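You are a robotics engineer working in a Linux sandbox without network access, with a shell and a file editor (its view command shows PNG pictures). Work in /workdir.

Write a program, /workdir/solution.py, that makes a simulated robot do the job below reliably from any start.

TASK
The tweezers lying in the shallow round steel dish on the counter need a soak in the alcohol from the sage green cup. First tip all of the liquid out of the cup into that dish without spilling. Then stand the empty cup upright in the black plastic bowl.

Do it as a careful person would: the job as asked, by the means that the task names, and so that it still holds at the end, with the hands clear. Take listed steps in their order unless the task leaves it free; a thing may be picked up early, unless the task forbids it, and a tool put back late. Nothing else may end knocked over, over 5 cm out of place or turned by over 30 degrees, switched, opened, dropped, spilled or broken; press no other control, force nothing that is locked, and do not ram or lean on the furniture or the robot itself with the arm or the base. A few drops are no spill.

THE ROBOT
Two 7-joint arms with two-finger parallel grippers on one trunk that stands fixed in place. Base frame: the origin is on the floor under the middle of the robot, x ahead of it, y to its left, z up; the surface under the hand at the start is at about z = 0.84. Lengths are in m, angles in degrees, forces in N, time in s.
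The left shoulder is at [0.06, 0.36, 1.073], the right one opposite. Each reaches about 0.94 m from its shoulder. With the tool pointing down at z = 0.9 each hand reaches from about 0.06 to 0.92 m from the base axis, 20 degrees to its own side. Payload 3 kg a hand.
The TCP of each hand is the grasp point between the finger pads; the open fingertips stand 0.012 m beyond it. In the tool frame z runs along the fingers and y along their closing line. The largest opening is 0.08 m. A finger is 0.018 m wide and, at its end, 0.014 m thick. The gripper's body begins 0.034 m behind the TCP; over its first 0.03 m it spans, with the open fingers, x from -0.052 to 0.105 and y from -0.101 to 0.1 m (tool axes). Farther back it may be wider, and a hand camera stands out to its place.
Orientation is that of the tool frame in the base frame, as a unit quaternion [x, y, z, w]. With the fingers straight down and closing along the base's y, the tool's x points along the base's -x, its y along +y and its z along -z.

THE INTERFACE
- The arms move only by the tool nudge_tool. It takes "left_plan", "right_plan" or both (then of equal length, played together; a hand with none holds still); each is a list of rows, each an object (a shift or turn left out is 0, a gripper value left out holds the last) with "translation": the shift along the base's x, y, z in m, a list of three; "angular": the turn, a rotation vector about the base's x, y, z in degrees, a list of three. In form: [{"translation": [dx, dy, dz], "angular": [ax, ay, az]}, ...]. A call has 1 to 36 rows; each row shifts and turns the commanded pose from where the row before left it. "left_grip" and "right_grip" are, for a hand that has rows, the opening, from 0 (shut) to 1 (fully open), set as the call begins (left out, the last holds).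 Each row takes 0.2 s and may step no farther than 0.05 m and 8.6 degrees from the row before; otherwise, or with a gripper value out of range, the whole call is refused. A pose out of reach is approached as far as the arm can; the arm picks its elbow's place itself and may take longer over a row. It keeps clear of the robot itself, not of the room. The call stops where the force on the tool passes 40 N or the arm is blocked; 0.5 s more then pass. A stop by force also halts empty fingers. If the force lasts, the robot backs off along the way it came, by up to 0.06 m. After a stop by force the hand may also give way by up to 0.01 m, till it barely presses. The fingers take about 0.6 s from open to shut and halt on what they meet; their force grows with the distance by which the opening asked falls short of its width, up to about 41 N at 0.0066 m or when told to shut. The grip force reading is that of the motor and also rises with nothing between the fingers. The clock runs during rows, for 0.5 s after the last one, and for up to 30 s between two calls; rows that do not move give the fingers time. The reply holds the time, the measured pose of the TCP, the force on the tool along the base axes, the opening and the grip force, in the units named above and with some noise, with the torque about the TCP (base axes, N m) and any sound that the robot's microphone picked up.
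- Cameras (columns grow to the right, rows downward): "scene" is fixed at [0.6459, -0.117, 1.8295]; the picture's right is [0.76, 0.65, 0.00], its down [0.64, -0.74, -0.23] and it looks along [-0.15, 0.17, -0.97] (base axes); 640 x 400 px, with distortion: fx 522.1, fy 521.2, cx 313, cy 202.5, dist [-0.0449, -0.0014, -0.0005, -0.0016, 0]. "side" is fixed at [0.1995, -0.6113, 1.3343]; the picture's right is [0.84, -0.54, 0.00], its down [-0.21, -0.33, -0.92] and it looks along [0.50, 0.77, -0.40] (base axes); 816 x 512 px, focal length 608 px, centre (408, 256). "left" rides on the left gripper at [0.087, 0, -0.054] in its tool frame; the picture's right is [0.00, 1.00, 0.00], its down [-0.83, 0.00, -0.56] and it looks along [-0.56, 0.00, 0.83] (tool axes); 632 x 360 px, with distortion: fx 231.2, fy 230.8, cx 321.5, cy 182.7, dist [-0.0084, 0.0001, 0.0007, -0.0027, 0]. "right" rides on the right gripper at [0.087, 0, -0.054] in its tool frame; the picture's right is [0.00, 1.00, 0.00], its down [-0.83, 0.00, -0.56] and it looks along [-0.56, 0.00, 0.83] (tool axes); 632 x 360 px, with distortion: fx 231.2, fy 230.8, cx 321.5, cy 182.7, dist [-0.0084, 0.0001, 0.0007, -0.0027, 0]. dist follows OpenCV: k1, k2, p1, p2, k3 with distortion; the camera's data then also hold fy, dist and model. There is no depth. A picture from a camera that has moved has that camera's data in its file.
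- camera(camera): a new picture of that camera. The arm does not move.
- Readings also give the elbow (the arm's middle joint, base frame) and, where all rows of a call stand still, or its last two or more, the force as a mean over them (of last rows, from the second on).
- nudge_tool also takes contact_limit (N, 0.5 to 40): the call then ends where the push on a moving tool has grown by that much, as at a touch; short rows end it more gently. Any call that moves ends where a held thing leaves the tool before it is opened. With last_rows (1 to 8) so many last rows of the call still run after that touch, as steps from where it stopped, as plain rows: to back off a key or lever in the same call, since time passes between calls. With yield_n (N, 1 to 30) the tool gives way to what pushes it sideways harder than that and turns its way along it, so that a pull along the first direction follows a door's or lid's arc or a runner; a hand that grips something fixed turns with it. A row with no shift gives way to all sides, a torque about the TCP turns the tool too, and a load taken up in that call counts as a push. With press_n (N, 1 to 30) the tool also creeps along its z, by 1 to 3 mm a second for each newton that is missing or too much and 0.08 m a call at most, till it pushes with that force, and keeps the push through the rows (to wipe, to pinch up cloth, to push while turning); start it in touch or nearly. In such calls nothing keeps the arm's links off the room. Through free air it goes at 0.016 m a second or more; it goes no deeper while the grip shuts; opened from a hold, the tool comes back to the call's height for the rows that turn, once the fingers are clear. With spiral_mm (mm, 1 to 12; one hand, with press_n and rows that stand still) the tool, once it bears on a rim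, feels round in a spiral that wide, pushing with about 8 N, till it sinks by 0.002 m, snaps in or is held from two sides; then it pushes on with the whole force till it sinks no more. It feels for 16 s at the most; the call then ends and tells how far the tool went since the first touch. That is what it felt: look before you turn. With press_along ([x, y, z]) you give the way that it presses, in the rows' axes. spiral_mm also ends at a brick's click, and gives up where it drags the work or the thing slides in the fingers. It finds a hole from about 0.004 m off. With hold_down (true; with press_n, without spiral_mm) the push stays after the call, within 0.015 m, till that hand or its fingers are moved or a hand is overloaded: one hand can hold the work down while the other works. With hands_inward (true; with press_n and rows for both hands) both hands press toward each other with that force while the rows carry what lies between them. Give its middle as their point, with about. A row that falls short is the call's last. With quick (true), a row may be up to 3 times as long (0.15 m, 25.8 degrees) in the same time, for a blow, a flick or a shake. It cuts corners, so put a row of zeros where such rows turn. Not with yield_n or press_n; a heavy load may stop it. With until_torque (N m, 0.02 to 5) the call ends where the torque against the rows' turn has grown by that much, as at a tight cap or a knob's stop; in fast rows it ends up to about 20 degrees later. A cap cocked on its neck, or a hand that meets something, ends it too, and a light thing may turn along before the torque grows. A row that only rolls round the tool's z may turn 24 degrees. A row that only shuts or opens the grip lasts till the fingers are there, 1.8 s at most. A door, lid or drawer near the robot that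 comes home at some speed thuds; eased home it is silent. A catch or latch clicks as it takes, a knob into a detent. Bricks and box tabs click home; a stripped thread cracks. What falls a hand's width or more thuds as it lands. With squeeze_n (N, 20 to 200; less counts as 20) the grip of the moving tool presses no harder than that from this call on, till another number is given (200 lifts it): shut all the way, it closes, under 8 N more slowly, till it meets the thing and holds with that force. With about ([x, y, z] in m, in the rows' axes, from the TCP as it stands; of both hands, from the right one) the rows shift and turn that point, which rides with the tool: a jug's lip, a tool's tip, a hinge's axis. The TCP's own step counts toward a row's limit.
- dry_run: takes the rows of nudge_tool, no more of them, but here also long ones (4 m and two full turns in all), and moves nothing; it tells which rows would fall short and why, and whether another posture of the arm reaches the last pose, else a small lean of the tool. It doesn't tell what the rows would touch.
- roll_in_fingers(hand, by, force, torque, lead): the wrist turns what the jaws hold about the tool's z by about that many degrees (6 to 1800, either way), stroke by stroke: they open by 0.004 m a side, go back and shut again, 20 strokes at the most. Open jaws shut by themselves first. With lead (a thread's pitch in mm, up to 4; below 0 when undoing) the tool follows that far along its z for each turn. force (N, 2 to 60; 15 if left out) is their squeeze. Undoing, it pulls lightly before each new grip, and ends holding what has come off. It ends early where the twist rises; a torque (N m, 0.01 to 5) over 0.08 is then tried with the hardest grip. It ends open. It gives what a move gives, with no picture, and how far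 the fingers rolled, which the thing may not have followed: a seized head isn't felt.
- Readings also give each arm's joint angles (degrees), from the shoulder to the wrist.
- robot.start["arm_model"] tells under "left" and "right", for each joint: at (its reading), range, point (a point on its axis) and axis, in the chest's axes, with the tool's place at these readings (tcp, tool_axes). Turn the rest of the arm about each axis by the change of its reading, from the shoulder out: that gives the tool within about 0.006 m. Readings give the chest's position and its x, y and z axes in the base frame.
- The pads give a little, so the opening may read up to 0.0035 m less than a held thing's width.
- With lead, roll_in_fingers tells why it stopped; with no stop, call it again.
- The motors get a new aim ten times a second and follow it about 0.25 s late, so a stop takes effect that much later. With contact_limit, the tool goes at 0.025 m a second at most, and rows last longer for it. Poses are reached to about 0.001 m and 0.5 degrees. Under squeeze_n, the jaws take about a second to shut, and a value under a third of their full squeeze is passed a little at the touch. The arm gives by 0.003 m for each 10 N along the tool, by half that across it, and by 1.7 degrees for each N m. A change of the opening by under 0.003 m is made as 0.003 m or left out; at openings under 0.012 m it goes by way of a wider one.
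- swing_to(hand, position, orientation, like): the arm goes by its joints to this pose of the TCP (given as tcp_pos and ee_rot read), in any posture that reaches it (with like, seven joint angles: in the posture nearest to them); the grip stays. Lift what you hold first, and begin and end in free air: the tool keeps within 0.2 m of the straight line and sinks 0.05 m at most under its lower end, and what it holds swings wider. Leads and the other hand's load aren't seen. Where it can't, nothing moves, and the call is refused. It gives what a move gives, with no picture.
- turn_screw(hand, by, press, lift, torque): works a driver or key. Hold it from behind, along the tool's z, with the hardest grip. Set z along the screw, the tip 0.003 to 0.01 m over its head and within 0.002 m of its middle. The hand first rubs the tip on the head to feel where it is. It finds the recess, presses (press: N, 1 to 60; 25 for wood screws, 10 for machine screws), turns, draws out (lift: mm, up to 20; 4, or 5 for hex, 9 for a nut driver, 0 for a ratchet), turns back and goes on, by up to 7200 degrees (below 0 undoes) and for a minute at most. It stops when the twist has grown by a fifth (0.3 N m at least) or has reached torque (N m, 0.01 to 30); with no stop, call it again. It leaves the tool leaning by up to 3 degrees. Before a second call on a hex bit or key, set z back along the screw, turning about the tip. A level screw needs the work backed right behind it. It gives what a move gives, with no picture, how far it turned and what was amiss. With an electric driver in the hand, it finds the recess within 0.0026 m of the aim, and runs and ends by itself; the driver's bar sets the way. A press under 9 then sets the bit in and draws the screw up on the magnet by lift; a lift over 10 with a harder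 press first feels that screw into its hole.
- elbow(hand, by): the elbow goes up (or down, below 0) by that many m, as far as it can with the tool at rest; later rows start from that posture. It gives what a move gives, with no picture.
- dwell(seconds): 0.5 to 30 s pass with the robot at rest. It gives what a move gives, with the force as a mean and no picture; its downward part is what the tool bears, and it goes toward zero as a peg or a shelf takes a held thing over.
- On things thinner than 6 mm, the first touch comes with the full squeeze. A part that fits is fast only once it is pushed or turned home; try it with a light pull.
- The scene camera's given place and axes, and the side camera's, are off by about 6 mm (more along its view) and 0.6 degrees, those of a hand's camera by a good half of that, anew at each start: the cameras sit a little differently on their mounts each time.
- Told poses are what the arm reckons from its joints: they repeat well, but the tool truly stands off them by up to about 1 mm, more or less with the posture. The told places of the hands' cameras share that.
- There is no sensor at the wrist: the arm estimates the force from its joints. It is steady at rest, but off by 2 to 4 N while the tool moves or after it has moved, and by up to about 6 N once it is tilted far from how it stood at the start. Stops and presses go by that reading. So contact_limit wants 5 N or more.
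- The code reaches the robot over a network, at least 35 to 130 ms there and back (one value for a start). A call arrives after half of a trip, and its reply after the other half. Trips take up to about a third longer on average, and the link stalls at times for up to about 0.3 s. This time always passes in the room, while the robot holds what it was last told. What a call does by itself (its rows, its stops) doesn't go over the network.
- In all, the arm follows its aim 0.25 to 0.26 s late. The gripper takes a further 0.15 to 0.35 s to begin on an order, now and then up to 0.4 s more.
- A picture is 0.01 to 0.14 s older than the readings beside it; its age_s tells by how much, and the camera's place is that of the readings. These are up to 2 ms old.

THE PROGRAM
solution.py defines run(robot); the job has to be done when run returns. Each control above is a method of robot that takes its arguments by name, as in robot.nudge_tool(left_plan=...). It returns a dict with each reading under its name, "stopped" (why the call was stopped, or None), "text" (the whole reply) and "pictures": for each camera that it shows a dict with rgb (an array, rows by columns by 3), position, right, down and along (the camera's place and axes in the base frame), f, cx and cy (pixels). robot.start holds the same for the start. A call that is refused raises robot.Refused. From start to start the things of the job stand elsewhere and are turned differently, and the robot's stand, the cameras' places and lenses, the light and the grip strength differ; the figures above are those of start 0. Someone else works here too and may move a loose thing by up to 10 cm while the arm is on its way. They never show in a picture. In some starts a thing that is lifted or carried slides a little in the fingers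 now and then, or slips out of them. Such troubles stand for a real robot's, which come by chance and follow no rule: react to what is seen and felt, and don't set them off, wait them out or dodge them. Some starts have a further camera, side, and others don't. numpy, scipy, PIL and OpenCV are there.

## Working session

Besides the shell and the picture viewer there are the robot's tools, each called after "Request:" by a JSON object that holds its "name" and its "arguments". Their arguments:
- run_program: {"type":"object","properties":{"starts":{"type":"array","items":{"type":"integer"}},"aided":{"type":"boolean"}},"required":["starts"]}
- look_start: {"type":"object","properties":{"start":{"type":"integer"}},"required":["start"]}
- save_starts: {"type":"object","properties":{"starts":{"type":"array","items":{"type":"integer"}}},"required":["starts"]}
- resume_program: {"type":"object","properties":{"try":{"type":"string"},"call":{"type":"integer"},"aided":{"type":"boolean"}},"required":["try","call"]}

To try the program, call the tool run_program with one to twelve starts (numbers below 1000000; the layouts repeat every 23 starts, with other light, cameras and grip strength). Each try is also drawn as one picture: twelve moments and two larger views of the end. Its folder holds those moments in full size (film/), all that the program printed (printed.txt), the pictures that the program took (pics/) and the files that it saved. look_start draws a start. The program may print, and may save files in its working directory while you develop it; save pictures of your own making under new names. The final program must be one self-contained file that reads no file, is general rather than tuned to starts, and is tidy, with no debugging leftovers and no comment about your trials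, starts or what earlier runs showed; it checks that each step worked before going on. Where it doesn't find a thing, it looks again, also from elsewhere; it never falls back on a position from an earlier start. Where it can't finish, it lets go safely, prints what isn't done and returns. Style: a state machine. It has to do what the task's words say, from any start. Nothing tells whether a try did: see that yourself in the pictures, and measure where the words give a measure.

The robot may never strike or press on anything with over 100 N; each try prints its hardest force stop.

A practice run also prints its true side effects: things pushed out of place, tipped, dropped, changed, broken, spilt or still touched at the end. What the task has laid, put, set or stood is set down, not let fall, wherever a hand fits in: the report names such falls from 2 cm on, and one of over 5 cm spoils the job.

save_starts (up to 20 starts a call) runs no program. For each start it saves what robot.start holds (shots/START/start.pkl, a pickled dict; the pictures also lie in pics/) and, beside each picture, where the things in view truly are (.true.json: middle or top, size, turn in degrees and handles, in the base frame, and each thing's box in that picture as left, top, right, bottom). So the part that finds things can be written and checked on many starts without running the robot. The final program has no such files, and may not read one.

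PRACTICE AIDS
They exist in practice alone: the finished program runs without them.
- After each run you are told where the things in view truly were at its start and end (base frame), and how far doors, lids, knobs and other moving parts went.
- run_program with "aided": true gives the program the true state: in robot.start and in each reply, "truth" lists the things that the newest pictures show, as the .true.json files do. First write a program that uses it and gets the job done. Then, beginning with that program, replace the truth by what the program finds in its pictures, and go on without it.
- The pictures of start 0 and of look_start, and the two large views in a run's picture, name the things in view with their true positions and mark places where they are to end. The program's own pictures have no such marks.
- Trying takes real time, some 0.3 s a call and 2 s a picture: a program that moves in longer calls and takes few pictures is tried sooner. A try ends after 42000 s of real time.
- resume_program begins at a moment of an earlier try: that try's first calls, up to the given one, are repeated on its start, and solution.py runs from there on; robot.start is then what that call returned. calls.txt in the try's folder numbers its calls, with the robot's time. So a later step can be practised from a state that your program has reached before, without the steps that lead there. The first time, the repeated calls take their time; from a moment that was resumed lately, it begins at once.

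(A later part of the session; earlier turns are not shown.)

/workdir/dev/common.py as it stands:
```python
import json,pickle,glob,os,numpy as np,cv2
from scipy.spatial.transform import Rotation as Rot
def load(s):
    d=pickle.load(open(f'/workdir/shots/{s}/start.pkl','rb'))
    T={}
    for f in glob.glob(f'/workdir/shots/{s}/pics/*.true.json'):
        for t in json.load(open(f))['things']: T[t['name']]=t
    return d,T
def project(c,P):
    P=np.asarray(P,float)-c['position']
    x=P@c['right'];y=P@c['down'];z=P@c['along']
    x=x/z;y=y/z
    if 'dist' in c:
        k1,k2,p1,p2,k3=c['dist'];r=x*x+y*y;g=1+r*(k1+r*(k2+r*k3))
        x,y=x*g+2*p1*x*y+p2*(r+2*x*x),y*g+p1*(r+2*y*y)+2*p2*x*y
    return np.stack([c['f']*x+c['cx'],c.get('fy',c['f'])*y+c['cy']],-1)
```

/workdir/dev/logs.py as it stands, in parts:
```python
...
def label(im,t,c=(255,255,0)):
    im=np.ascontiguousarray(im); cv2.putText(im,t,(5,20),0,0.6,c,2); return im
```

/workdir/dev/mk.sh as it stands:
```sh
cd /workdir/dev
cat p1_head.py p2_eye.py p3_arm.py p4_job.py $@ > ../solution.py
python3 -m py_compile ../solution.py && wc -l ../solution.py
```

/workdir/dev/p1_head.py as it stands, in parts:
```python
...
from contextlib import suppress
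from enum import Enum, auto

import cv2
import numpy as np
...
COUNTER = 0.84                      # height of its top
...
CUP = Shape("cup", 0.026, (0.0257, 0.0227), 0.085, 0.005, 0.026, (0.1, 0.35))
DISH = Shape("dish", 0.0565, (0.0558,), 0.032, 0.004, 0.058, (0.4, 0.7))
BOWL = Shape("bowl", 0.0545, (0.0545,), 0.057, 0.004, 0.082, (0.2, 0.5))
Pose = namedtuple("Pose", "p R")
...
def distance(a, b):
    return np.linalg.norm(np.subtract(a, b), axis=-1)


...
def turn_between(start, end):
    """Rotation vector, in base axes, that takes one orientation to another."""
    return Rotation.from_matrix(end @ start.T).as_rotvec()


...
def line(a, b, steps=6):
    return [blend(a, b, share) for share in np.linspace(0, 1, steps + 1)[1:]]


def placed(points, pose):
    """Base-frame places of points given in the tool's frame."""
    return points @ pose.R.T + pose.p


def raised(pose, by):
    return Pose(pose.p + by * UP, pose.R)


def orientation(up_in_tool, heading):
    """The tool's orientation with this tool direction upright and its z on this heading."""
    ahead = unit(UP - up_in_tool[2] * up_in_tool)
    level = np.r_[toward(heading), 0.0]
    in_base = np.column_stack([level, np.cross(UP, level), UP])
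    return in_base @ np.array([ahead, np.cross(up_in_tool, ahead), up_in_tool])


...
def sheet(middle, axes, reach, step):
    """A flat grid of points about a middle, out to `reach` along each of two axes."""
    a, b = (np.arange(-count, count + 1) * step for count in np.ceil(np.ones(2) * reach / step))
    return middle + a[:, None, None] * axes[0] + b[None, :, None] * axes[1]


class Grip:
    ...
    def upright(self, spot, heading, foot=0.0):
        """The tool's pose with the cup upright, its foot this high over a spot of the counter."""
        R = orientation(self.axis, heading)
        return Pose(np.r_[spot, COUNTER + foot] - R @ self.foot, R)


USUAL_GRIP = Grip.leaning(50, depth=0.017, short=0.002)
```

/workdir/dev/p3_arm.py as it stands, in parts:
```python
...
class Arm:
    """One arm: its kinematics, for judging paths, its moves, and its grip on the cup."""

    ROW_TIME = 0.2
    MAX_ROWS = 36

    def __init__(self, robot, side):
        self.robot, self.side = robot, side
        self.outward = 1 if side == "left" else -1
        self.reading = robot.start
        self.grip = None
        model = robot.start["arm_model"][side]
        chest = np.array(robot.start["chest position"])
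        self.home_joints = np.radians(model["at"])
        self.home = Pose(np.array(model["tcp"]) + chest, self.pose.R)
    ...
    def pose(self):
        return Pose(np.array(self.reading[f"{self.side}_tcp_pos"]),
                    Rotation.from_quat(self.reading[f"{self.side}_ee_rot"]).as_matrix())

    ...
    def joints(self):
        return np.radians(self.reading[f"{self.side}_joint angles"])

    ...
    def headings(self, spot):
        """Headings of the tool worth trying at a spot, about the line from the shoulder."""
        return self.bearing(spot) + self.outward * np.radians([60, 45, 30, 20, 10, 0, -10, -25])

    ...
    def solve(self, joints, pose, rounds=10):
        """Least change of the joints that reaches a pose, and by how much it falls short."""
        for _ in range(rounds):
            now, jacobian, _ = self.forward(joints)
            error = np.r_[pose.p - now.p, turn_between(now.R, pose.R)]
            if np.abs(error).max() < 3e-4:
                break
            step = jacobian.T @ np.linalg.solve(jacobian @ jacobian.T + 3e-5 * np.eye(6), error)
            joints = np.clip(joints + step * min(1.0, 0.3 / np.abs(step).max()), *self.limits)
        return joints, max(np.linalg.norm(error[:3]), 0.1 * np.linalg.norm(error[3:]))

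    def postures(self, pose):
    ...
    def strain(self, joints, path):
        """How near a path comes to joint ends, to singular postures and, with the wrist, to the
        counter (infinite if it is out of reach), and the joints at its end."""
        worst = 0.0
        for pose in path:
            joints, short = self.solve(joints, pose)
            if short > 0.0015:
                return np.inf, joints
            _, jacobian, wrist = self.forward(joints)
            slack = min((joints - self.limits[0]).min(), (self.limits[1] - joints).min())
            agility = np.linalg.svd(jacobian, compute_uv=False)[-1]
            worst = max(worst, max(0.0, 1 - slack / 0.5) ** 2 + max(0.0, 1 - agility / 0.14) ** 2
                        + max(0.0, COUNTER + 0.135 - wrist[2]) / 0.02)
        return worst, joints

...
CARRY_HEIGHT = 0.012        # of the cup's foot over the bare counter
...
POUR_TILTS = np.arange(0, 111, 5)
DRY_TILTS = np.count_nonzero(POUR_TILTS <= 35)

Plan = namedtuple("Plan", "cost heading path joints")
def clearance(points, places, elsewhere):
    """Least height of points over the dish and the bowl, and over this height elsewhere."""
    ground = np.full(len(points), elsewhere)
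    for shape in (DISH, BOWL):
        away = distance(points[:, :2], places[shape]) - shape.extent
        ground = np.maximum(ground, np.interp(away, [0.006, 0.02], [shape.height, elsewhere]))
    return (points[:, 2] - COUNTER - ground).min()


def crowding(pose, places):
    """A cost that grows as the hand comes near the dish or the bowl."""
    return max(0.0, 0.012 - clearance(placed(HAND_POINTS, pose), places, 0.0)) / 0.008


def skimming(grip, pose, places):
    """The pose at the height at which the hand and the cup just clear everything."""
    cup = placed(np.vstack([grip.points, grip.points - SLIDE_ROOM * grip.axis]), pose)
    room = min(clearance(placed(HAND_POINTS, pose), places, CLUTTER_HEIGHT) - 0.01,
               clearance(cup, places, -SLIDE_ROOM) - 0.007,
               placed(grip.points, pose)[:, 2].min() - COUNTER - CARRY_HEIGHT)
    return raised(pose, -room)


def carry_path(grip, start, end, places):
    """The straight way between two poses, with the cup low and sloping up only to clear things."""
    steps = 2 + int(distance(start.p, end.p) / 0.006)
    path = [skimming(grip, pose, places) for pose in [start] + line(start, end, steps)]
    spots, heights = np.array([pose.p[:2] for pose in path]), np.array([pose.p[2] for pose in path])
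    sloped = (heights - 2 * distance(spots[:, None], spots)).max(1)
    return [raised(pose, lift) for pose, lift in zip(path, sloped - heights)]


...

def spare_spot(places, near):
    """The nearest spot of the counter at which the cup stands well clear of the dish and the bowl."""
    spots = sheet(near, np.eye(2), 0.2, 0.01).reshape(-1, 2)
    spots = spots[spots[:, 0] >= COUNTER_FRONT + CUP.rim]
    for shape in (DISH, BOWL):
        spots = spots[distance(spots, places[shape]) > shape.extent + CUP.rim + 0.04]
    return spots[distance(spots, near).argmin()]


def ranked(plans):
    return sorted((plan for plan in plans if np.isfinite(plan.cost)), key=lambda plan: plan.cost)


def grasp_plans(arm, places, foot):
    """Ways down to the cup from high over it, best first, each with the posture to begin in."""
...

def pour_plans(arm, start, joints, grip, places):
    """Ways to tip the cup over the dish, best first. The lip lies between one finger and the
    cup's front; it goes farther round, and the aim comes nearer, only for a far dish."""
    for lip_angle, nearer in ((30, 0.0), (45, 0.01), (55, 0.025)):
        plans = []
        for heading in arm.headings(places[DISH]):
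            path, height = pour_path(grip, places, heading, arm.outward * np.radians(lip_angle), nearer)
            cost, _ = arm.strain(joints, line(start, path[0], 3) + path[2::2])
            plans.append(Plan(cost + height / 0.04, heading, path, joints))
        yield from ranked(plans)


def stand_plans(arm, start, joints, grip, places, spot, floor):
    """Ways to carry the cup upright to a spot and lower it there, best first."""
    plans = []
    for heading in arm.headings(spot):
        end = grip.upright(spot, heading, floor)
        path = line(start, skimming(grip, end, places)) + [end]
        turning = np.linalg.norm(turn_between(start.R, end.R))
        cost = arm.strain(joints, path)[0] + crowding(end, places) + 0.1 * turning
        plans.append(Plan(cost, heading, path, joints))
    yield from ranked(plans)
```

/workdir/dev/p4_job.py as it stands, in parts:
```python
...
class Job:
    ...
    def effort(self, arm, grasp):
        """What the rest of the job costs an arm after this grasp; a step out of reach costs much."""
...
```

View /workdir/runs/015_start15/film.png

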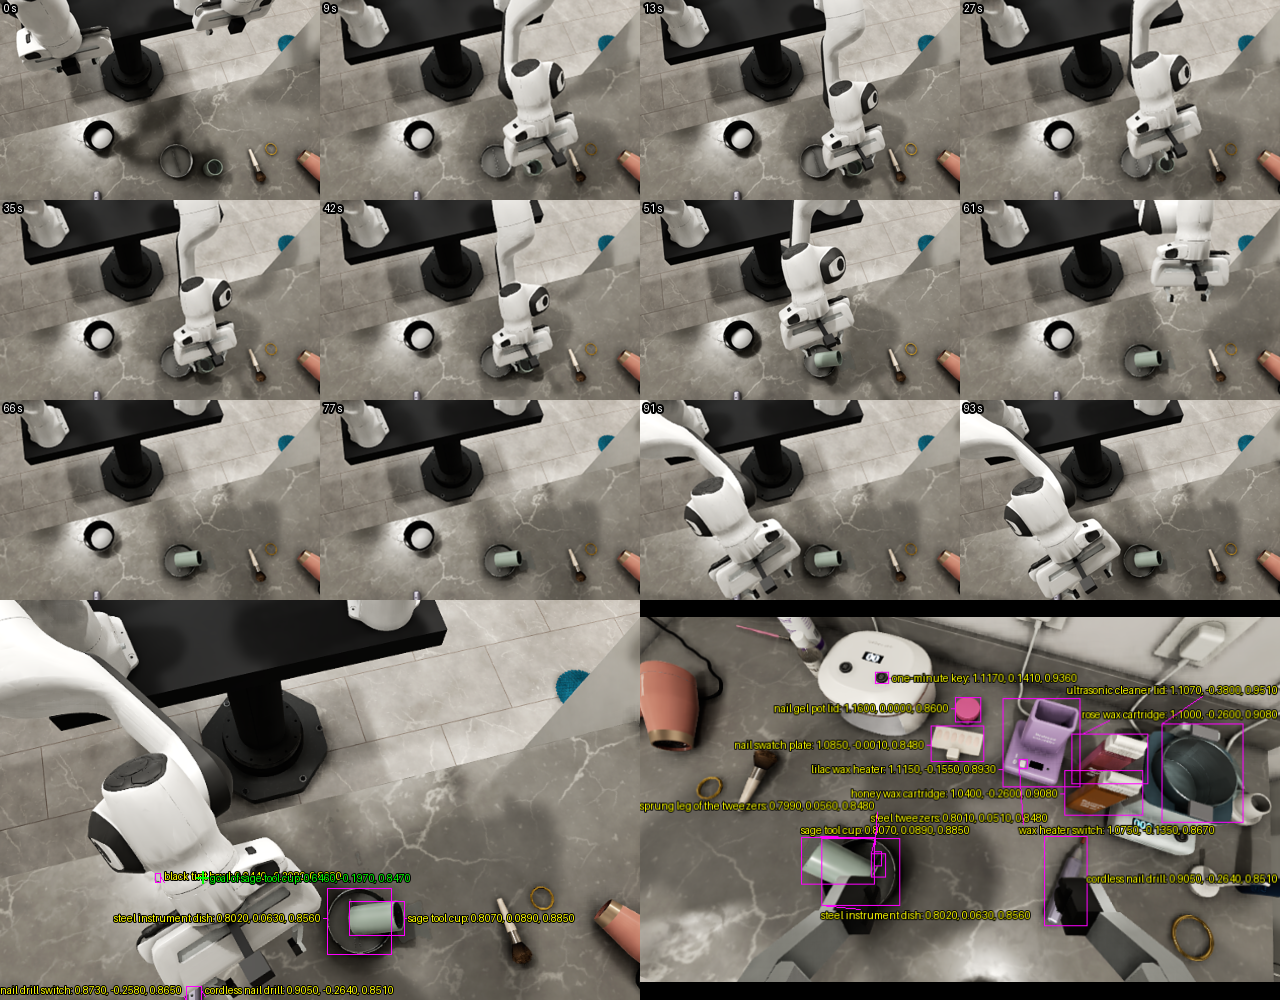

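```bash
cd /workdir/dev && cat ../runs/015_start15/calls.txt | tr '\n' ';'; echo; cat ../runs/015_start1/calls.txt | tr '\n' ';'; cat > show.py <<'E'
import sys,pickle,numpy as np,logs
run=sys.argv[1]; L=pickle.load(open(f'../runs/{run}/log.pkl','rb'))
cams=sys.argv[2].split(',') if len(sys.argv)>2 else None
a,b=(int(sys.argv[3]),int(sys.argv[4])) if len(sys.argv)>4 else (0,999)
ims=[]
for i,e in enumerate(L):
    c='hand' if e['cam']==e['side'] else e['cam']
    if cams and c not in cams or not a<=i<=b: continue
    p,R,gap=e['hands'][e['side']]
    print(i,e['tag'],e['cam'],p.round(3),gap)
    ims.append(logs.label(logs.pic(e)['rgb'],f"{i} {e['tag']} {e['cam']}"))
logs.sheet(ims,3,'a.png',w=520)
E
python3 show.py 015_start15 hand 0 50
```

```text
1 0.1 s camera;2 0.4 s camera;3 0.6 s camera;4 0.8 s camera;5 4.5 s swing_to;6 8.7 s swing_to;7 8.8 s camera;8 10.5 s nudge_tool;9 10.6 s camera;10 10.7 s camera;11 10.8 s camera;12 10.9 s camera;13 12.7 s nudge_tool;14 12.8 s camera;15 12.9 s camera;16 13.1 s camera;17 13.2 s camera;18 16.9 s nudge_tool;19 17.0 s camera;20 17.1 s camera;21 17.2 s camera;22 17.4 s camera;23 19.5 s nudge_tool;24 19.6 s camera;25 20.0 s dry_run;26 21.6 s nudge_tool;27 21.6 s camera;28 22.0 s camera;29 22.1 s camera;30 22.2 s camera;31 24.6 s nudge_tool;32 27.4 s nudge_tool;33 29.6 s nudge_tool;34 29.6 s camera;35 29.8 s camera;36 29.9 s camera;37 30.0 s camera;38 31.8 s swing_to;39 31.9 s camera;40 33.5 s nudge_tool;41 33.6 s camera;42 35.2 s nudge_tool;43 35.3 s camera;44 35.5 s camera;45 35.6 s camera;46 35.7 s camera;47 39.4 s nudge_tool;48 39.5 s camera;49 41.7 s nudge_tool;50 41.8 s camera;51 42.2 s dry_run;52 46.1 s nudge_tool;53 48.8 s nudge_tool;54 51.2 s nudge_tool;55 51.3 s camera;56 51.4 s camera;57 51.5 s camera;58 51.6 s camera;59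 55.3 s swing_to;60 55.3 s camera;61 55.5 s camera;62 55.5 s camera;63 55.7 s camera;64 60.7 s swing_to;65 60.7 s camera;66 60.9 s camera;67 61.0 s camera;68 61.1 s camera;69 66.1 s swing_to;70 71.6 s swing_to;71 71.7 s camera;72 71.8 s camera;73 72.0 s camera;74 72.1 s camera;75 77.3 s swing_to;76 81.5 s swing_to;77 81.6 s camera;78 81.7 s camera;79 81.8 s camera;80 81.9 s camera;81 86.4 s swing_to;82 90.7 s swing_to;83 90.7 s camera;84 90.8 s camera;85 91.0 s camera;86 91.1 s camera;87 92.9 s nudge_tool;
1 0.1 s camera;2 0.2 s camera;3 0.5 s camera;4 0.7 s camera;5 4.2 s swing_to;6 9.0 s swing_to;7 9.1 s camera;8 10.7 s nudge_tool;9 10.8 s camera;10 12.4 s nudge_tool;11 12.5 s camera;12 16.3 s nudge_tool;13 16.4 s camera;14 18.6 s nudge_tool;15 18.7 s camera;16 19.2 s dry_run;17 21.0 s nudge_tool;18 21.1 s camera;19 23.0 s nudge_tool;20 25.0 s nudge_tool;21 28.4 s nudge_tool;22 30.4 s nudge_tool;2 survey left [0.508 0.252 1.196] 0.08
4 descend left [0.856 0.156 1.088] 0.08
5 descend left [0.855 0.164 1.018] 0.08
9 descend left [0.856 0.165 0.953] 0.08
13 descend left [0.856 0.164 0.908] 0.08
17 grasp left [0.856 0.163 0.908] 0.0514
18 to_dish left [0.847 0.15  0.92 ] 0.0512
24 survey left [0.826 0.119 1.09 ] 0.0798
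26 descend left [0.838 0.135 1.088] 0.0798
27 descend left [0.839 0.143 1.018] 0.0798
28 descend left [0.84  0.14  0.954] 0.0798
32 descend left [0.84  0.14  0.908] 0.0798
33 grasp left [0.84  0.14  0.908] 0.0508
36 survey left [0.785 0.055 1.09 ] 0.0796
40 survey left [0.36 0.45 1.3 ] 0.0796
44 survey left [0.698 0.201 1.158] 0.0796
47 survey right [ 0.698 -0.201  1.158] 0.08
```

```bash
cd /workdir/dev && python3 - <<'E'
s=open('p3_arm.py').read()
a=s.index('def carry_path('); b=s.index('def spare_spot(')
s=s[:a]+'''def way_round(start, end, places):
    """Spots along a taut way that goes round the dish and the bowl, unless it begins or ends there."""
    spots = np.linspace(start, end, 3 + int(distance(start, end) / 0.006))
    for _ in range(150):
        spots[1:-1] = (spots[:-2] + spots[2:]) / 2
        for shape in (BOWL, DISH):
            away = distance(spots, places[shape]) + 1e-6
            berth = min(shape.extent + CUP.rim + 0.022, away[0], away[-1])
            spots = places[shape] + (spots - places[shape]) * np.maximum(1, berth / away)[:, None]
    return spots


def carry_path(grip, start, end, places):
    """A way between two poses that keeps the cup low, sloping up only to clear a rim."""
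    spots = way_round(placed(grip.foot, start)[:2], placed(grip.foot, end)[:2], places)
    turns = [start.R] + [pose.R for pose in line(start, end, len(spots) - 1)]
    path = [skimming(grip, Pose(np.r_[spot, COUNTER] - R @ grip.foot, R), places)
            for spot, R in zip(spots, turns)]
    heights = np.array([pose.p[2] for pose in path])
    sloped = (heights - 4 * distance(spots[:, None], spots)).max(1)
    return [raised(pose, lift) for pose, lift in zip(path, sloped - heights)]


def legs(grip, path):
    """The path in short pieces, cut only where the cup is low, and always before it rises."""
    low = [foot_height(grip, pose) < CARRY_HEIGHT + 0.003 for pose in path]
    begin = 0
    for end in range(1, len(path)):
        if low[end - 1] and (not low[end] or distance(path[begin].p, path[end].p) > 0.09):
            yield path[begin:end]
            begin = end
    yield path[begin:]


def pour_path(grip, places, heading, lip_angle, nearer):
    """Poses that tip the cup through POUR_TILTS from beside the dish, first about its foot and
    then about its lip, and the lip's mean height over the dish's rim while the liquid runs."""
    spoke = grip.spoke(lip_angle)
    lip = grip.rim + CUP.rim * spoke
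    path = []
    for tilt in np.radians(POUR_TILTS):
        R = orientation(np.cos(tilt) * grip.axis - np.sin(tilt) * spoke, heading)
        flow = R @ (np.sin(tilt) * grip.axis + np.cos(tilt) * spoke)
        short = max(0.017 + nearer, DISH.extent + 0.025 - CUP.height * np.sin(tilt))
        path.append(skimming(grip, Pose(np.r_[places[DISH], COUNTER] - short * flow - R @ lip, R), places))
    heights = np.array([placed(lip, pose)[2] for pose in path]) - COUNTER - DISH.height
    return path, heights[(POUR_TILTS >= 55) & (POUR_TILTS <= 95)].mean()


'''+s[b:]
s=s.replace("DRY_TILTS = np.count_nonzero(POUR_TILTS <= 35)\n","")
s=s.replace('''def crowding(''','''def foot_height(grip, pose):
    return placed(grip.foot, pose)[2] - COUNTER


def crowding(''')
open('p3_arm.py','w').write(s)
E
cat > pl.py <<'E'
import sys,time,pickle
exec(open('p1_head.py').read()+open('p2_eye.py').read()+open('p3_arm.py').read()+open('p4_job.py').read())
import common,logs
NAMES={CUP:'sage tool cup',DISH:'steel instrument dish',BOWL:'black tint bowl'}
def tplace(T,shape):
    t=T.get(NAMES[shape])
    if not t: return None
    c=np.array(t['centre'][:2])
    if shape is BOWL: y=np.radians(t['yaw']); c=c-0.0115*np.array([np.cos(y),np.sin(y)])
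    return c
class Fake:
    class Refused(Exception): pass
def setup(s):
    d,T=common.load(s); r=Fake(); r.start=d; job=Job(r); job.places={sh:tplace(T,sh) for sh in NAMES}; return job
E
cat > t1.py <<'E'
exec(open('pl.py').read())
for s in range(23):
    j=setup(s); print(s,{k.name:(v.round(2).tolist() if v is not None else None) for k,v in j.places.items()}, 'd-b %.2f'%distance(j.places[DISH],j.places[BOWL]))
j=setup(1); arm=j.arms[0]
g=grasp_plans(arm,j.places,0)
for p in g[:4]:
    c,q=arm.strain(p.joints,p.path); print(round(p.cost,2),np.degrees(p.heading).round(),np.degrees(q).round())
    print([ (round(x.cost,2),np.degrees(x.heading).round()) for x in pour_plans(arm,p.path[-1],q,USUAL_GRIP,j.places)])
print(np.degrees(arm.limits))
E
python3 t1.py
```

```text
0 {'cup': [0.66, 0.15], 'dish': [0.8, 0.05], 'bowl': [0.6, -0.2]} d-b 0.32
1 {'cup': [0.97, 0.18], 'dish': [0.8, 0.05], 'bowl': [0.61, -0.18]} d-b 0.30
2 {'cup': [0.67, 0.04], 'dish': [0.85, 0.05], 'bowl': [0.74, -0.17]} d-b 0.24
3 {'cup': [0.7, 0.17], 'dish': [0.85, 0.05], 'bowl': [0.71, -0.14]} d-b 0.24
4 {'cup': [0.64, 0.08], 'dish': [0.8, 0.0], 'bowl': [0.63, -0.3]} d-b 0.35
5 {'cup': [0.68, 0.2], 'dish': [0.8, 0.1], 'bowl': [0.62, 0.0]} d-b 0.20
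6 {'cup': [0.84, 0.12], 'dish': [0.8, 0.0], 'bowl': [0.6, -0.14]} d-b 0.24
7 {'cup': [0.94, 0.22], 'dish': [0.85, 0.05], 'bowl': [0.71, -0.12]} d-b 0.21
8 {'cup': [0.93, 0.2], 'dish': [0.8, 0.05], 'bowl': [0.69, -0.24]} d-b 0.31
9 {'cup': [0.6, -0.01], 'dish': [0.8, 0.0], 'bowl': [0.63, -0.25]} d-b 0.30
10 {'cup': [0.72, 0.22], 'dish': [0.8, 0.05], 'bowl': [0.6, -0.11]} d-b 0.25
11 {'cup': [0.72, 0.34], 'dish': [0.8, 0.05], 'bowl': [0.68, -0.21]} d-b 0.28
12 {'cup': [0.65, 0.22], 'dish': [0.8, 0.1], 'bowl': [0.62, 0.08]} d-b 0.18
13 {'cup': [0.66, 0.05], 'dish': [0.8, 0.05], 'bowl': [0.64, -0.24]} d-b 0.33
14 {'cup': [0.68, 0.25], 'dish': [0.8, 0.1], 'bowl': [0.64, -0.02]} d-b 0.20
15 {'cup': [0.86, 0.16], 'dish': [0.8, 0.05], 'bowl': [0.65, -0.2]} d-b 0.29
16 {'cup': [0.59, 0.3], 'dish': [0.8, 0.05], 'bowl': [0.63, -0.31]} d-b 0.40
17 {'cup': [0.63, 0.12], 'dish': [0.8, 0.05], 'bowl': [0.72, -0.29]} d-b 0.35
18 {'cup': [0.79, 0.17], 'dish': [0.8, 0.05], 'bowl': [0.62, -0.33]} d-b 0.42
19 {'cup': [0.63, 0.31], 'dish': [0.8, 0.0], 'bowl': [0.61, -0.1]} d-b 0.22
20 {'cup': [0.62, 0.18], 'dish': [0.8, 0.1], 'bowl': [0.69, -0.18]} d-b 0.30
21 {'cup': [0.76, 0.2], 'dish': [0.8, 0.0], 'bowl': [0.66, -0.35]} d-b 0.38
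22 {'cup': [0.68, 0.32], 'dish': [0.8, 0.05], 'bowl': [0.66, -0.14]} d-b 0.23
1.07 -1.0 [  14.   82.   -9.   29.   -9.   21. -158.]
[(np.float64(0.77), np.float64(-48.0)), (np.float64(0.84), np.float64(7.0)), (np.float64(0.98), np.float64(22.0)), (np.float64(1.19), np.float64(-33.0)), (np.float64(1.56), np.float64(-23.0)), (np.float64(1.64), np.float64(-3.0)), (np.float64(1.91), np.float64(-13.0)), (np.float64(1.06), np.float64(-48.0)), (np.float64(1.39), np.float64(22.0)), (np.float64(2.43), np.float64(7.0)), (np.float64(2.65), np.float64(-33.0)), (np.float64(3.56), np.float64(-3.0)), (np.float64(1.5), np.float64(-48.0)), (np.float64(2.0), np.float64(22.0)), (np.float64(3.36), np.float64(7.0)), (np.float64(4.55), np.float64(-3.0))]
1.18 -11.0 [   8.   83.    9.   28.  -13.   19. -176.]
[(np.float64(0.75), np.float64(-48.0)), (np.float64(0.79), np.float64(7.0)), (np.float64(0.98), np.float64(22.0)), (np.float64(1.2), np.float64(-33.0)), (np.float64(1.48), np.float64(-23.0)), (np.float64(1.63), np.float64(-3.0)), (np.float64(1.89), np.float64(-13.0)), (np.float64(1.06), np.float64(-48.0)), (np.float64(1.32), np.float64(22.0)), (np.float64(2.31), np.float64(7.0)), (np.float64(2.51), np.float64(-33.0)), (np.float64(3.5), np.float64(-3.0)), (np.float64(1.51), np.float64(-48.0)), (np.float64(1.9), np.float64(22.0)), (np.float64(3.19), np.float64(7.0)), (np.float64(4.46), np.float64(-3.0))]
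1.28 -21.0 [   5.   83.   20.   29.   -7.   21. -197.]
[(np.float64(1.11), np.float64(22.0)), (np.float64(1.33), np.float64(7.0)), (np.float64(1.41), np.float64(-48.0)), (np.float64(1.49), np.float64(-33.0)), (np.float64(1.78), np.float64(-13.0)), (np.float64(1.81), np.float64(-3.0)), (np.float64(1.47), np.float64(-48.0)), (np.float64(1.81), np.float64(22.0)), (np.float64(3.06), np.float64(7.0)), (np.float64(3.89), np.float64(-3.0)), (np.float64(1.75), np.float64(-48.0)), (np.float64(4.07), np.float64(7.0)), (np.float64(5.08), np.float64(-3.0))]
[[-164.  -99. -164.    6. -164.  -33. -209.]
 [ 164.   99.  164.  174.  164.  179.  119.]]
```

```bash
cd /workdir/dev && cat > tail_t.py <<'E'

def run(robot):
    arm=Arm(robot,'left') if 'arm_model' in robot.start else None
    print(list(robot.start.keys()))
    r=robot.dwell(seconds=0.5); print(r['left_joint angles'],r['left_tcp_pos'])
    for d in (0.02,0.1):
        print(robot.dry_run(left_plan=[{'translation':[-d,0,0.012]}])['text'])
    print(robot.dry_run(left_plan=[{'translation':[0.05,0,0.012]}])['text'])
    r=robot.nudge_tool(left_plan=[{'translation':[-0.005,0,0.001]}]*8); print(r['left_joint angles'],r['left_tcp_pos'])
E
sh mk.sh tail_t.py
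```

```text
1000 ../solution.py
```

Request:
{"name": "resume_program", "arguments": {"try": "015_start1", "call": 15}}

```text
start 1: the program ran to its end; ended at 23 s after 5 calls; force stops 0; side effects: tool cup is still touched; picture: runs/016_start1/film.png
truly, at the start (base frame, m): sage tool cup middle [0.972, 0.181, 0.882], turned 148.0 degrees; steel instrument dish middle [0.8, 0.05, 0.856], turned 0.0 degrees; black tint bowl middle [0.607, -0.164, 0.868], turned 100.0 degrees; sprung leg of the tweezers middle [0.798, 0.053, 0.848], turned to 0.0 degrees (shut 0.0, open 5.0); steel tweezers middle [0.8, 0.048, 0.848], turned 0.0 degrees; nail drill switch middle [0.873, -0.258, 0.865], slid to 0.0 (shut 0.0, open 0.012); yellow hair tie middle [0.85, 0.41, 0.842], turned 0.0 degrees; big kabuki brush middle [0.892, 0.328, 0.853], turned -90.0 degrees; cordless nail drill middle [0.905, -0.264, 0.851], turned -100.0 degrees
truly, at the end (base frame, m): sage tool cup middle [0.938, 0.181, 0.885], turned 151.0 degrees; steel instrument dish middle [0.8, 0.05, 0.856], turned 0.0 degrees; black tint bowl middle [0.607, -0.164, 0.868], turned 100.0 degrees; big kabuki brush middle [0.892, 0.328, 0.853], turned -90.0 degrees; half-minute key middle [1.117, 0.209, 0.936], slid to -0.0 (shut 0.0, open 0.002); one-minute key middle [1.117, 0.141, 0.936], slid to -0.0 (shut 0.0, open 0.002); sprung leg of the tweezers middle [0.798, 0.053, 0.848], turned to 0.0 degrees (shut 0.0, open 5.0); steel tweezers middle [0.8, 0.048, 0.848], turned 0.0 degrees; white nail lamp middle [1.145, 0.175, 0.887], turned -90.0 degrees; nail swatch plate middle [1.085, -0.001, 0.848], turned -84.0 degrees; yellow hair tie middle [0.85, 0.41, 0.842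], turned 0.0 degrees; empty travel bottle cap middle [1.15, 0.32, 0.933], turned -90.0 degrees; empty travel bottle middle [1.15, 0.32, 0.888], turned -90.0 degrees; nail gel pot lid middle [1.16, 0.0, 0.86], turned -90.0 degrees; pink nail gel pot middle [1.16, 0.0, 0.85], turned -90.0 degrees; white nail lamp cord middle [1.255, 0.232, 0.877]
truly, parts that move: sprung leg of the tweezers turns from 0 (shut) to 5 (open) degrees: 0 at the start, 0 to 0 on the way, 0 at the end; nail drill switch slides from 0 (shut) to 12 (open) mm: 0 at the start, 0 to 0 on the way, 0 at the end; half-minute key slides from 0 (shut) to 2 (open) mm: -0 at the start, -0 to -0 on the way, -0 at the end; one-minute key slides from 0 (shut) to 2 (open) mm: -0 at the start, -0 to -0 on the way, -0 at the end
['stopped', 'text', 'time', 'left_tcp_pos', 'left_ee_rot', 'left_wrist_force', 'left_wrist_torque', 'left_finger_gap', 'left_grasp_force', 'left_joint angles', 'left_elbow', 'right_tcp_pos', 'right_ee_rot', 'right_wrist_force', 'right_wrist_torque', 'right_finger_gap', 'right_grasp_force', 'right_joint angles', 'right_elbow', 'chest position', 'chest axes', 'taken', 'pictures', 'arm_model']
[14.9, 83.5, -12.8, 26.2, -2.9, 22.4, -159.6] [0.9689, 0.1809, 0.9081]
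every row is in reach
every row is in reach
left hand would fall short: row 1 (row 1: the arm is stretched; short by 0.052 m and 0.0 degrees; no clear posture reaches the last pose from here)
[20.9, 62.8, -15.5, 64.7, -5.4, 5.2, -156.3] [0.9302, 0.1811, 0.9158]
```

```bash
cd /workdir/dev && python3 - <<'E'
s=open('p3_arm.py').read()
def rep(a,b):
    global s
    assert s.count(a)==1,(s.count(a),a)
    s=s.replace(a,b)
rep("""    MAX_ROWS = 36
""","""    MAX_ROWS = 36
    STRETCHED = np.radians(28)      # the elbow's angle at the longest reach
""")
rep("""*self.limits)
        return joints""","""*self.limits)
            joints[3] = max(joints[3], self.STRETCHED)
        return joints""")
rep("""            if short > 0.0015:
                return np.inf, joints""","""            if short > 0.005:
                return np.inf, joints""")
rep("""                        + max(0.0, COUNTER + 0.135 - wrist[2]) / 0.02)""","""                        + max(0.0, COUNTER + 0.135 - wrist[2]) / 0.02 + max(0.0, short / 0.001 - 1))""")
a=s.index('def pour_plans(')
s=s[:a]+'''def pour_plans(arm, start, joints, grip, places):
    """Ways to carry the cup to the dish and tip it, best first. The lip lies between one finger
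    and the cup's front; it goes farther round, and the aim comes nearer, only for a far dish."""
    for lip_angle, nearer in ((30, 0.0), (45, 0.01), (55, 0.025)):
        plans = []
        for heading in arm.headings(places[DISH]):
            tip, height = pour_path(grip, places, heading, arm.outward * np.radians(lip_angle), nearer)
            way = carry_path(grip, start, tip[0], places)
            cost = arm.strain(joints, way[5::5] + tip[::2])[0] + height / 0.04 + toil(grip, way)
            plans.append(Plan(cost, heading, way + tip[1:], joints))
        yield from ranked(plans)


def stand_plans(arm, start, joints, grip, places, spot, floor):
    """Ways to carry the cup upright to a spot and lower it there, best first."""
    plans = []
    for heading in arm.headings(spot):
        end = grip.upright(spot, heading, floor)
        way = carry_path(grip, start, end, places)
        cost = arm.strain(joints, way[5::5] + [end])[0] + crowding(end, places) + toil(grip, way)
        plans.append(Plan(cost, heading, way + [end], joints))
    yield from ranked(plans)
'''
rep('''def skimming(''','''def toil(grip, path):
    """A cost for how high a path lifts the cup and how far it turns it."""
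    lift = max(foot_height(grip, pose) for pose in path) - CARRY_HEIGHT
    return lift / 0.03 + 0.1 * np.linalg.norm(turn_between(path[0].R, path[-1].R))


def skimming(''')
open('p3_arm.py','w').write(s)
E
cat > t2.py <<'E'
exec(open('pl.py').read())
import matplotlib; matplotlib.use('Agg'); import matplotlib.pyplot as plt
fig,ax=plt.subplots(4,6,figsize=(18,14)); ax=ax.ravel()
for s in range(23):
    j=setup(s); t=time.time(); P=j.places
    plans={a:grasp_plans(a,P,0) for a in j.arms}
    ef={a:j.effort(a,plans[a][0]) for a in j.arms if plans[a]}
    arm=min(ef,key=ef.get); g=plans[arm][0]; t1=time.time()-t
    _,q=arm.strain(g.joints,g.path); G=USUAL_GRIP
    pp=next(pour_plans(arm,g.path[-1],q,G,P)); n=len(POUR_TILTS); way=pp.path[:-n+1]; _,q=arm.strain(q,way[::3])
    st=next(stand_plans(arm,way[-1],q,G,P,P[BOWL],0.004))
    print(s,arm.side[0],[round(v,1) for v in ef.values()],'%.1fs'%t1,'g %.1f %d'%(g.cost,np.degrees(g.heading)),'p %.1f %d'%(pp.cost,np.degrees(pp.heading)),'st %.1f %d'%(st.cost,np.degrees(st.heading)),
      'lift %d'%(1000*max(foot_height(G,p) for p in way)),'low',[int(1000*(placed(G.points,p)[:,2].min()-COUNTER)) for p in pp.path[-n::2]],len(list(legs(G,way))))
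    a=ax[s]; a.set_aspect(1); a.set_title(str(s)); a.set_xlim(.5,1.02); a.set_ylim(-.42,.38)
    for sh in P: a.add_patch(plt.Circle(P[sh],sh.rim,fill=False))
    for path,c in((pp.path,'b'),(st.path,'r')):
        f=np.array([placed(G.foot,p) for p in path]); a.scatter(f[:,0],f[:,1],c=c,s=2+400*(f[:,2]-COUNTER-0.012).clip(0))
plt.tight_layout(); plt.savefig('a.png',dpi=70)
E
python3 t2.py
```

```text
Traceback (most recent call last):
  File "/workdir/dev/t2.py", line 2, in <module>
    import matplotlib; matplotlib.use('Agg'); import matplotlib.pyplot as plt
    ^^^^^^^^^^^^^^^^^
ModuleNotFoundError: No module named 'matplotlib'
```

```bash
cd /workdir/dev && cat > t2.py <<'E'
exec(open('pl.py').read())
ims=[]
for s in range(23):
    j=setup(s); t=time.time(); P=j.places
    plans={a:grasp_plans(a,P,0) for a in j.arms}
    ef={a:j.effort(a,plans[a][0]) for a in j.arms if plans[a]}
    arm=min(ef,key=ef.get); g=plans[arm][0]; t1=time.time()-t
    _,q=arm.strain(g.joints,g.path); G=USUAL_GRIP
    pp=next(pour_plans(arm,g.path[-1],q,G,P)); n=len(POUR_TILTS); way=pp.path[:-n+1]; _,q=arm.strain(q,way[::3])
    st=next(stand_plans(arm,way[-1],q,G,P,P[BOWL],0.004))
    print(s,arm.side[0],[float(round(v,1)) for v in ef.values()],'%.1fs'%t1,'g %.1f %d'%(g.cost,np.degrees(g.heading)),'p %.1f %d'%(pp.cost,np.degrees(pp.heading)),'st %.1f %d'%(st.cost,np.degrees(st.heading)),
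      'lift %d'%(1000*max(foot_height(G,p) for p in way)),'low',*[int(1000*(placed(G.points,p)[:,2].min()-COUNTER)) for p in pp.path[-n::2]],'legs',len(list(legs(G,way))))
    im=np.full((330,220,3),255,np.uint8); px=lambda p:(int((p[0]-.5)*420),int((.38-p[1])*420))
    for sh in P: cv2.circle(im,px(P[sh]),int(sh.rim*420),(0,0,0),1)
    for path,c in((pp.path,(0,0,255)),(st.path,(255,0,0))):
        for p in path: f=placed(G.foot,p); cv2.circle(im,px(f),1+int(60*max(0,f[2]-COUNTER-0.012)),c,-1)
    ims.append(logs.label(im,str(s)+arm.side[0],(0,100,0)))
logs.sheet(ims,8,'a.png')
E
python3 t2.py
```

```text
0 l [4.5, 4.8] 0.9s g 0.0 10 p 0.8 7 st 3.7 14 lift 12 low 12 12 12 12 15 23 23 26 35 51 68 84 legs 2
1 l [6.1] 0.7s g 1.2 -11 p 0.9 -47 st 3.9 -69 lift 12 low 12 12 12 12 15 23 23 26 35 51 68 84 legs 4
2 l [4.9, 7.5] 0.9s g 0.0 2 p 1.1 -11 st 3.8 -7 lift 12 low 12 12 12 12 15 23 23 26 35 51 68 84 legs 1
3 l [4.8, 5.5] 1.0s g 0.0 13 p 1.1 -11 st 3.7 -7 lift 12 low 12 12 12 12 15 23 23 26 35 51 68 84 legs 2
4 r [4.8, 4.6] 0.9s g 0.0 7 p 0.8 5 st 3.7 -24 lift 12 low 12 12 12 12 15 23 23 26 35 51 68 84 legs 1
5 l [6.7, 7.2] 0.8s g 0.0 15 p 3.0 25 st 3.7 27 lift 78 low 57 14 12 12 15 23 23 26 35 51 68 84 legs 3
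6 l [4.7, 5.2] 1.0s g 0.0 3 p 1.0 4 st 3.7 2 lift 12 low 12 12 12 12 15 23 23 26 35 51 68 84 legs 3
7 l [4.8] 0.7s g 0.1 -8 p 0.9 -46 st 3.8 -46 lift 12 low 12 12 12 12 18 34 23 26 35 51 68 84 legs 3
8 l [4.9] 0.7s g 0.1 -10 p 0.8 -47 st 3.8 -53 lift 12 low 12 12 12 12 15 23 23 26 35 51 68 84 legs 3
9 r [4.6, 4.6] 0.8s g 0.0 3 p 0.8 5 st 3.7 -19 lift 12 low 12 12 12 12 15 23 23 26 35 51 68 84 legs 2
10 l [4.5, 4.8] 0.9s g 0.0 17 p 0.8 7 st 3.7 4 lift 12 low 12 12 12 12 15 23 23 26 35 51 68 84 legs 3
11 l [4.6] 0.7s g 0.0 27 p 0.8 7 st 3.7 -12 lift 12 low 12 12 12 12 15 23 23 26 35 51 68 84 legs 4
12 l [6.8, 7.6] 0.7s g 0.0 17 p 3.1 25 st 3.7 18 lift 78 low 12 12 12 12 15 23 23 26 35 55 75 94 legs 3
13 l [4.5, 4.8] 0.8s g 0.0 2 p 0.8 7 st 3.7 0 lift 12 low 12 12 12 12 15 23 23 26 35 51 68 84 legs 1
14 l [6.8, 7.3] 0.8s g 0.0 19 p 3.0 25 st 3.7 26 lift 78 low 78 73 44 12 15 23 23 26 35 51 68 84 legs 3
15 l [4.5] 0.6s g 0.0 6 p 0.8 7 st 3.7 1 lift 12 low 12 12 12 12 15 23 23 26 35 51 68 84 legs 4
16 l [4.7, 5.2] 1.3s g 0.0 23 p 0.8 7 st 3.8 -19 lift 12 low 12 12 12 12 15 23 23 26 35 51 68 84 legs 4
17 r [5.5, 4.8] 0.9s g 0.0 -4 p 1.1 18 st 3.9 -13 lift 12 low 12 12 12 12 15 23 23 26 35 51 68 84 legs 1
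18 l [4.8, 4.9] 1.1s g 0.0 15 p 0.8 7 st 3.9 -30 lift 12 low 12 12 12 12 15 23 23 26 35 51 68 84 legs 3
19 r [5.8, 5.1] 1.1s g 0.2 49 p 1.1 -4 st 3.7 -19 lift 12 low 12 12 12 12 15 23 23 26 35 51 68 84 legs 3
20 l [4.5, 5.1] 1.1s g 0.0 12 p 0.8 25 st 3.7 4 lift 12 low 12 12 12 12 15 23 23 26 35 51 68 84 legs 3
21 r [5.0, 5.0] 1.2s g 0.2 28 p 0.9 50 st 4.5 -59 lift 12 low 12 12 12 12 15 23 23 26 35 51 68 84 legs 3
22 l [4.5, 5.6] 1.2s g 0.0 26 p 0.8 7 st 3.7 5 lift 12 low 12 12 14 12 15 23 23 26 35 51 68 84 legs 4
```

View /workdir/dev/a.png

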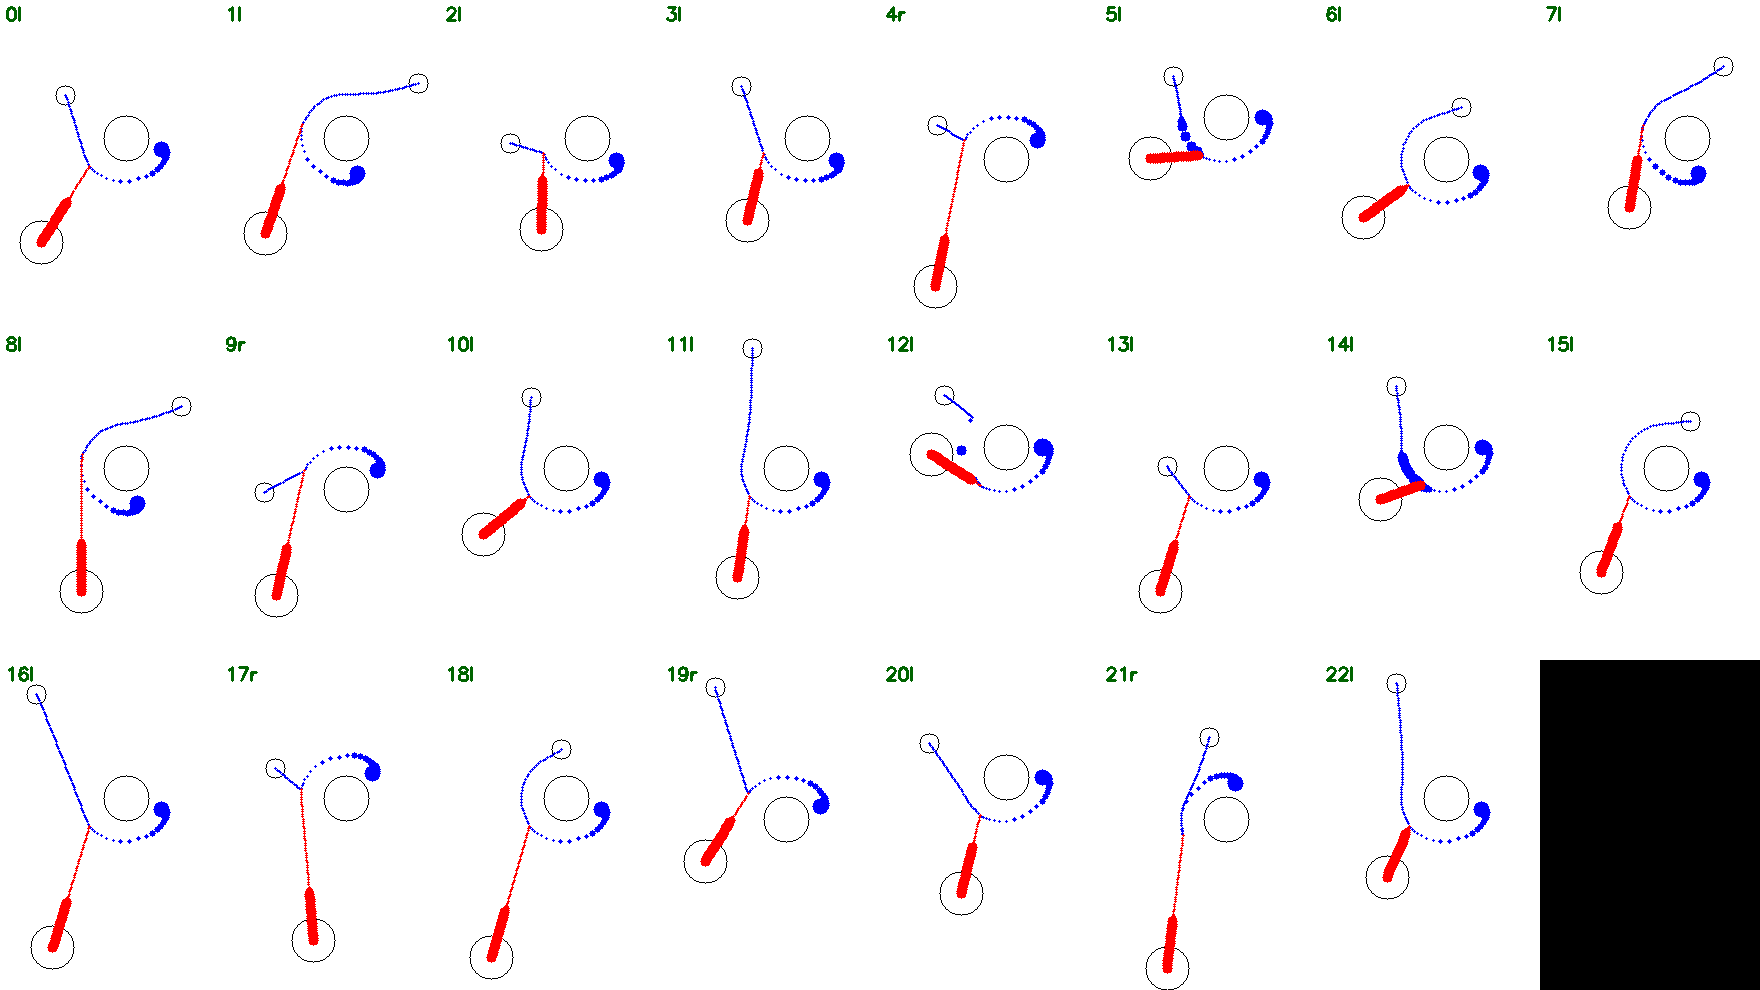

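```bash
cd /workdir/dev && python3 - <<'E'
s=open('p3_arm.py').read()
def rep(a,b):
    global s
    assert s.count(a)==1,(s.count(a),a)
    s=s.replace(a,b)
rep("for shape in (BOWL, DISH):\n            away","for shape in (DISH, BOWL):\n            away")
rep("""[:, None]
    return spots
""","""[:, None]
    gone = np.r_[0, np.cumsum(distance(spots[1:], spots[:-1]))]
    marks = np.linspace(0, gone[-1], 3 + int(gone[-1] / 0.006))
    return np.column_stack([np.interp(marks, gone, values) for values in spots.T])
""")
rep("""        for heading in arm.headings(places[DISH]):
            tip, height = pour_path(grip, places, heading, arm.outward * np.radians(lip_angle), nearer)
""","""        for heading, side in product(arm.headings(places[DISH]), (1, -1)):
            tip, height = pour_path(grip, places, heading, side * np.radians(lip_angle), nearer)
""")
rep("height / 0.04 + toil(grip, way)","height / 0.04 + toil(grip, way)")
open('p3_arm.py','w').write(s)
s=open('p1_head.py').read()
rep("from enum import Enum, auto\n","from enum import Enum, auto\nfrom itertools import product\n")
open('p1_head.py','w').write(s)
E
python3 t2.py
```

```text
0 l [4.5, 4.8] 1.2s g 0.0 10 p 0.8 7 st 3.7 14 lift 12 low 12 12 12 12 15 23 23 26 35 51 68 84 legs 2
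1 l [6.1] 1.0s g 1.2 -11 p 0.9 -47 st 3.8 -69 lift 12 low 12 12 12 12 15 23 23 26 35 51 68 84 legs 4
2 l [4.9, 7.5] 1.4s g 0.0 2 p 1.1 -11 st 3.8 -7 lift 12 low 12 12 12 12 15 23 23 26 35 51 68 84 legs 1
3 l [4.8, 5.5] 1.6s g 0.0 13 p 1.1 -11 st 3.7 -7 lift 12 low 12 12 12 12 15 23 23 26 35 51 68 84 legs 2
4 r [4.8, 4.6] 1.3s g 0.0 7 p 0.8 5 st 3.7 -24 lift 12 low 12 12 12 12 15 23 23 26 35 51 68 84 legs 1
5 l [6.2, 7.2] 1.2s g 0.0 15 p 2.5 25 st 3.7 27 lift 62 low 57 14 12 12 15 23 23 26 35 51 68 84 legs 3
6 l [4.7, 5.2] 1.5s g 0.0 3 p 1.0 4 st 3.7 2 lift 12 low 12 12 12 12 15 23 23 26 35 51 68 84 legs 3
7 l [4.8] 0.9s g 0.1 -8 p 0.9 -46 st 3.7 -46 lift 12 low 12 12 12 12 18 34 23 26 35 51 68 84 legs 3
8 l [4.9] 1.0s g 0.1 -10 p 0.8 -47 st 3.8 -53 lift 12 low 12 12 12 12 15 23 23 26 35 51 68 84 legs 3
9 r [4.6, 4.6] 1.2s g 0.0 3 p 0.8 5 st 3.7 -19 lift 12 low 12 12 12 12 15 23 23 26 35 51 68 84 legs 2
10 l [4.5, 4.8] 1.3s g 0.0 17 p 0.8 7 st 3.7 4 lift 12 low 12 12 12 12 15 23 23 26 35 51 68 84 legs 3
11 l [4.6] 0.9s g 0.0 27 p 0.8 7 st 3.7 -12 lift 12 low 12 12 12 12 15 23 23 26 35 51 68 84 legs 4
12 l [5.9, 7.6] 1.1s g 0.0 17 p 2.2 25 st 3.7 18 lift 54 low 12 12 12 12 15 23 23 26 35 55 75 94 legs 3
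13 l [4.5, 4.8] 1.1s g 0.0 2 p 0.8 7 st 3.7 0 lift 12 low 12 12 12 12 15 23 23 26 35 51 68 84 legs 1
14 l [6.2, 7.3] 1.3s g 0.0 19 p 2.5 40 st 3.7 26 lift 54 low 39 12 12 12 15 23 23 26 35 51 68 84 legs 3
15 l [4.5] 0.9s g 0.0 6 p 0.8 7 st 3.7 1 lift 12 low 12 12 12 12 15 23 23 26 35 51 68 84 legs 4
16 l [4.7, 5.2] 1.8s g 0.0 23 p 0.8 7 st 3.8 -19 lift 12 low 12 12 12 12 15 23 23 26 35 51 68 84 legs 4
17 r [5.5, 4.8] 1.3s g 0.0 -4 p 1.1 18 st 3.9 -13 lift 12 low 12 12 12 12 15 23 23 26 35 51 68 84 legs 1
18 l [4.8, 4.9] 1.5s g 0.0 15 p 0.8 7 st 3.9 -30 lift 12 low 12 12 12 12 15 23 23 26 35 51 68 84 legs 3
19 r [5.8, 5.1] 1.7s g 0.2 49 p 1.1 -4 st 3.7 -19 lift 12 low 12 12 12 12 15 23 23 26 35 51 68 84 legs 3
20 l [4.5, 5.1] 1.7s g 0.0 12 p 0.8 25 st 3.7 4 lift 12 low 12 12 12 12 15 23 23 26 35 51 68 84 legs 3
21 r [5.0, 5.0] 1.7s g 0.2 28 p 0.9 50 st 4.5 -59 lift 12 low 12 12 12 12 15 23 23 26 35 51 68 84 legs 3
22 l [4.5, 5.6] 1.6s g 0.0 26 p 0.8 7 st 3.7 5 lift 12 low 12 12 14 12 15 23 23 26 35 51 68 84 legs 4
```

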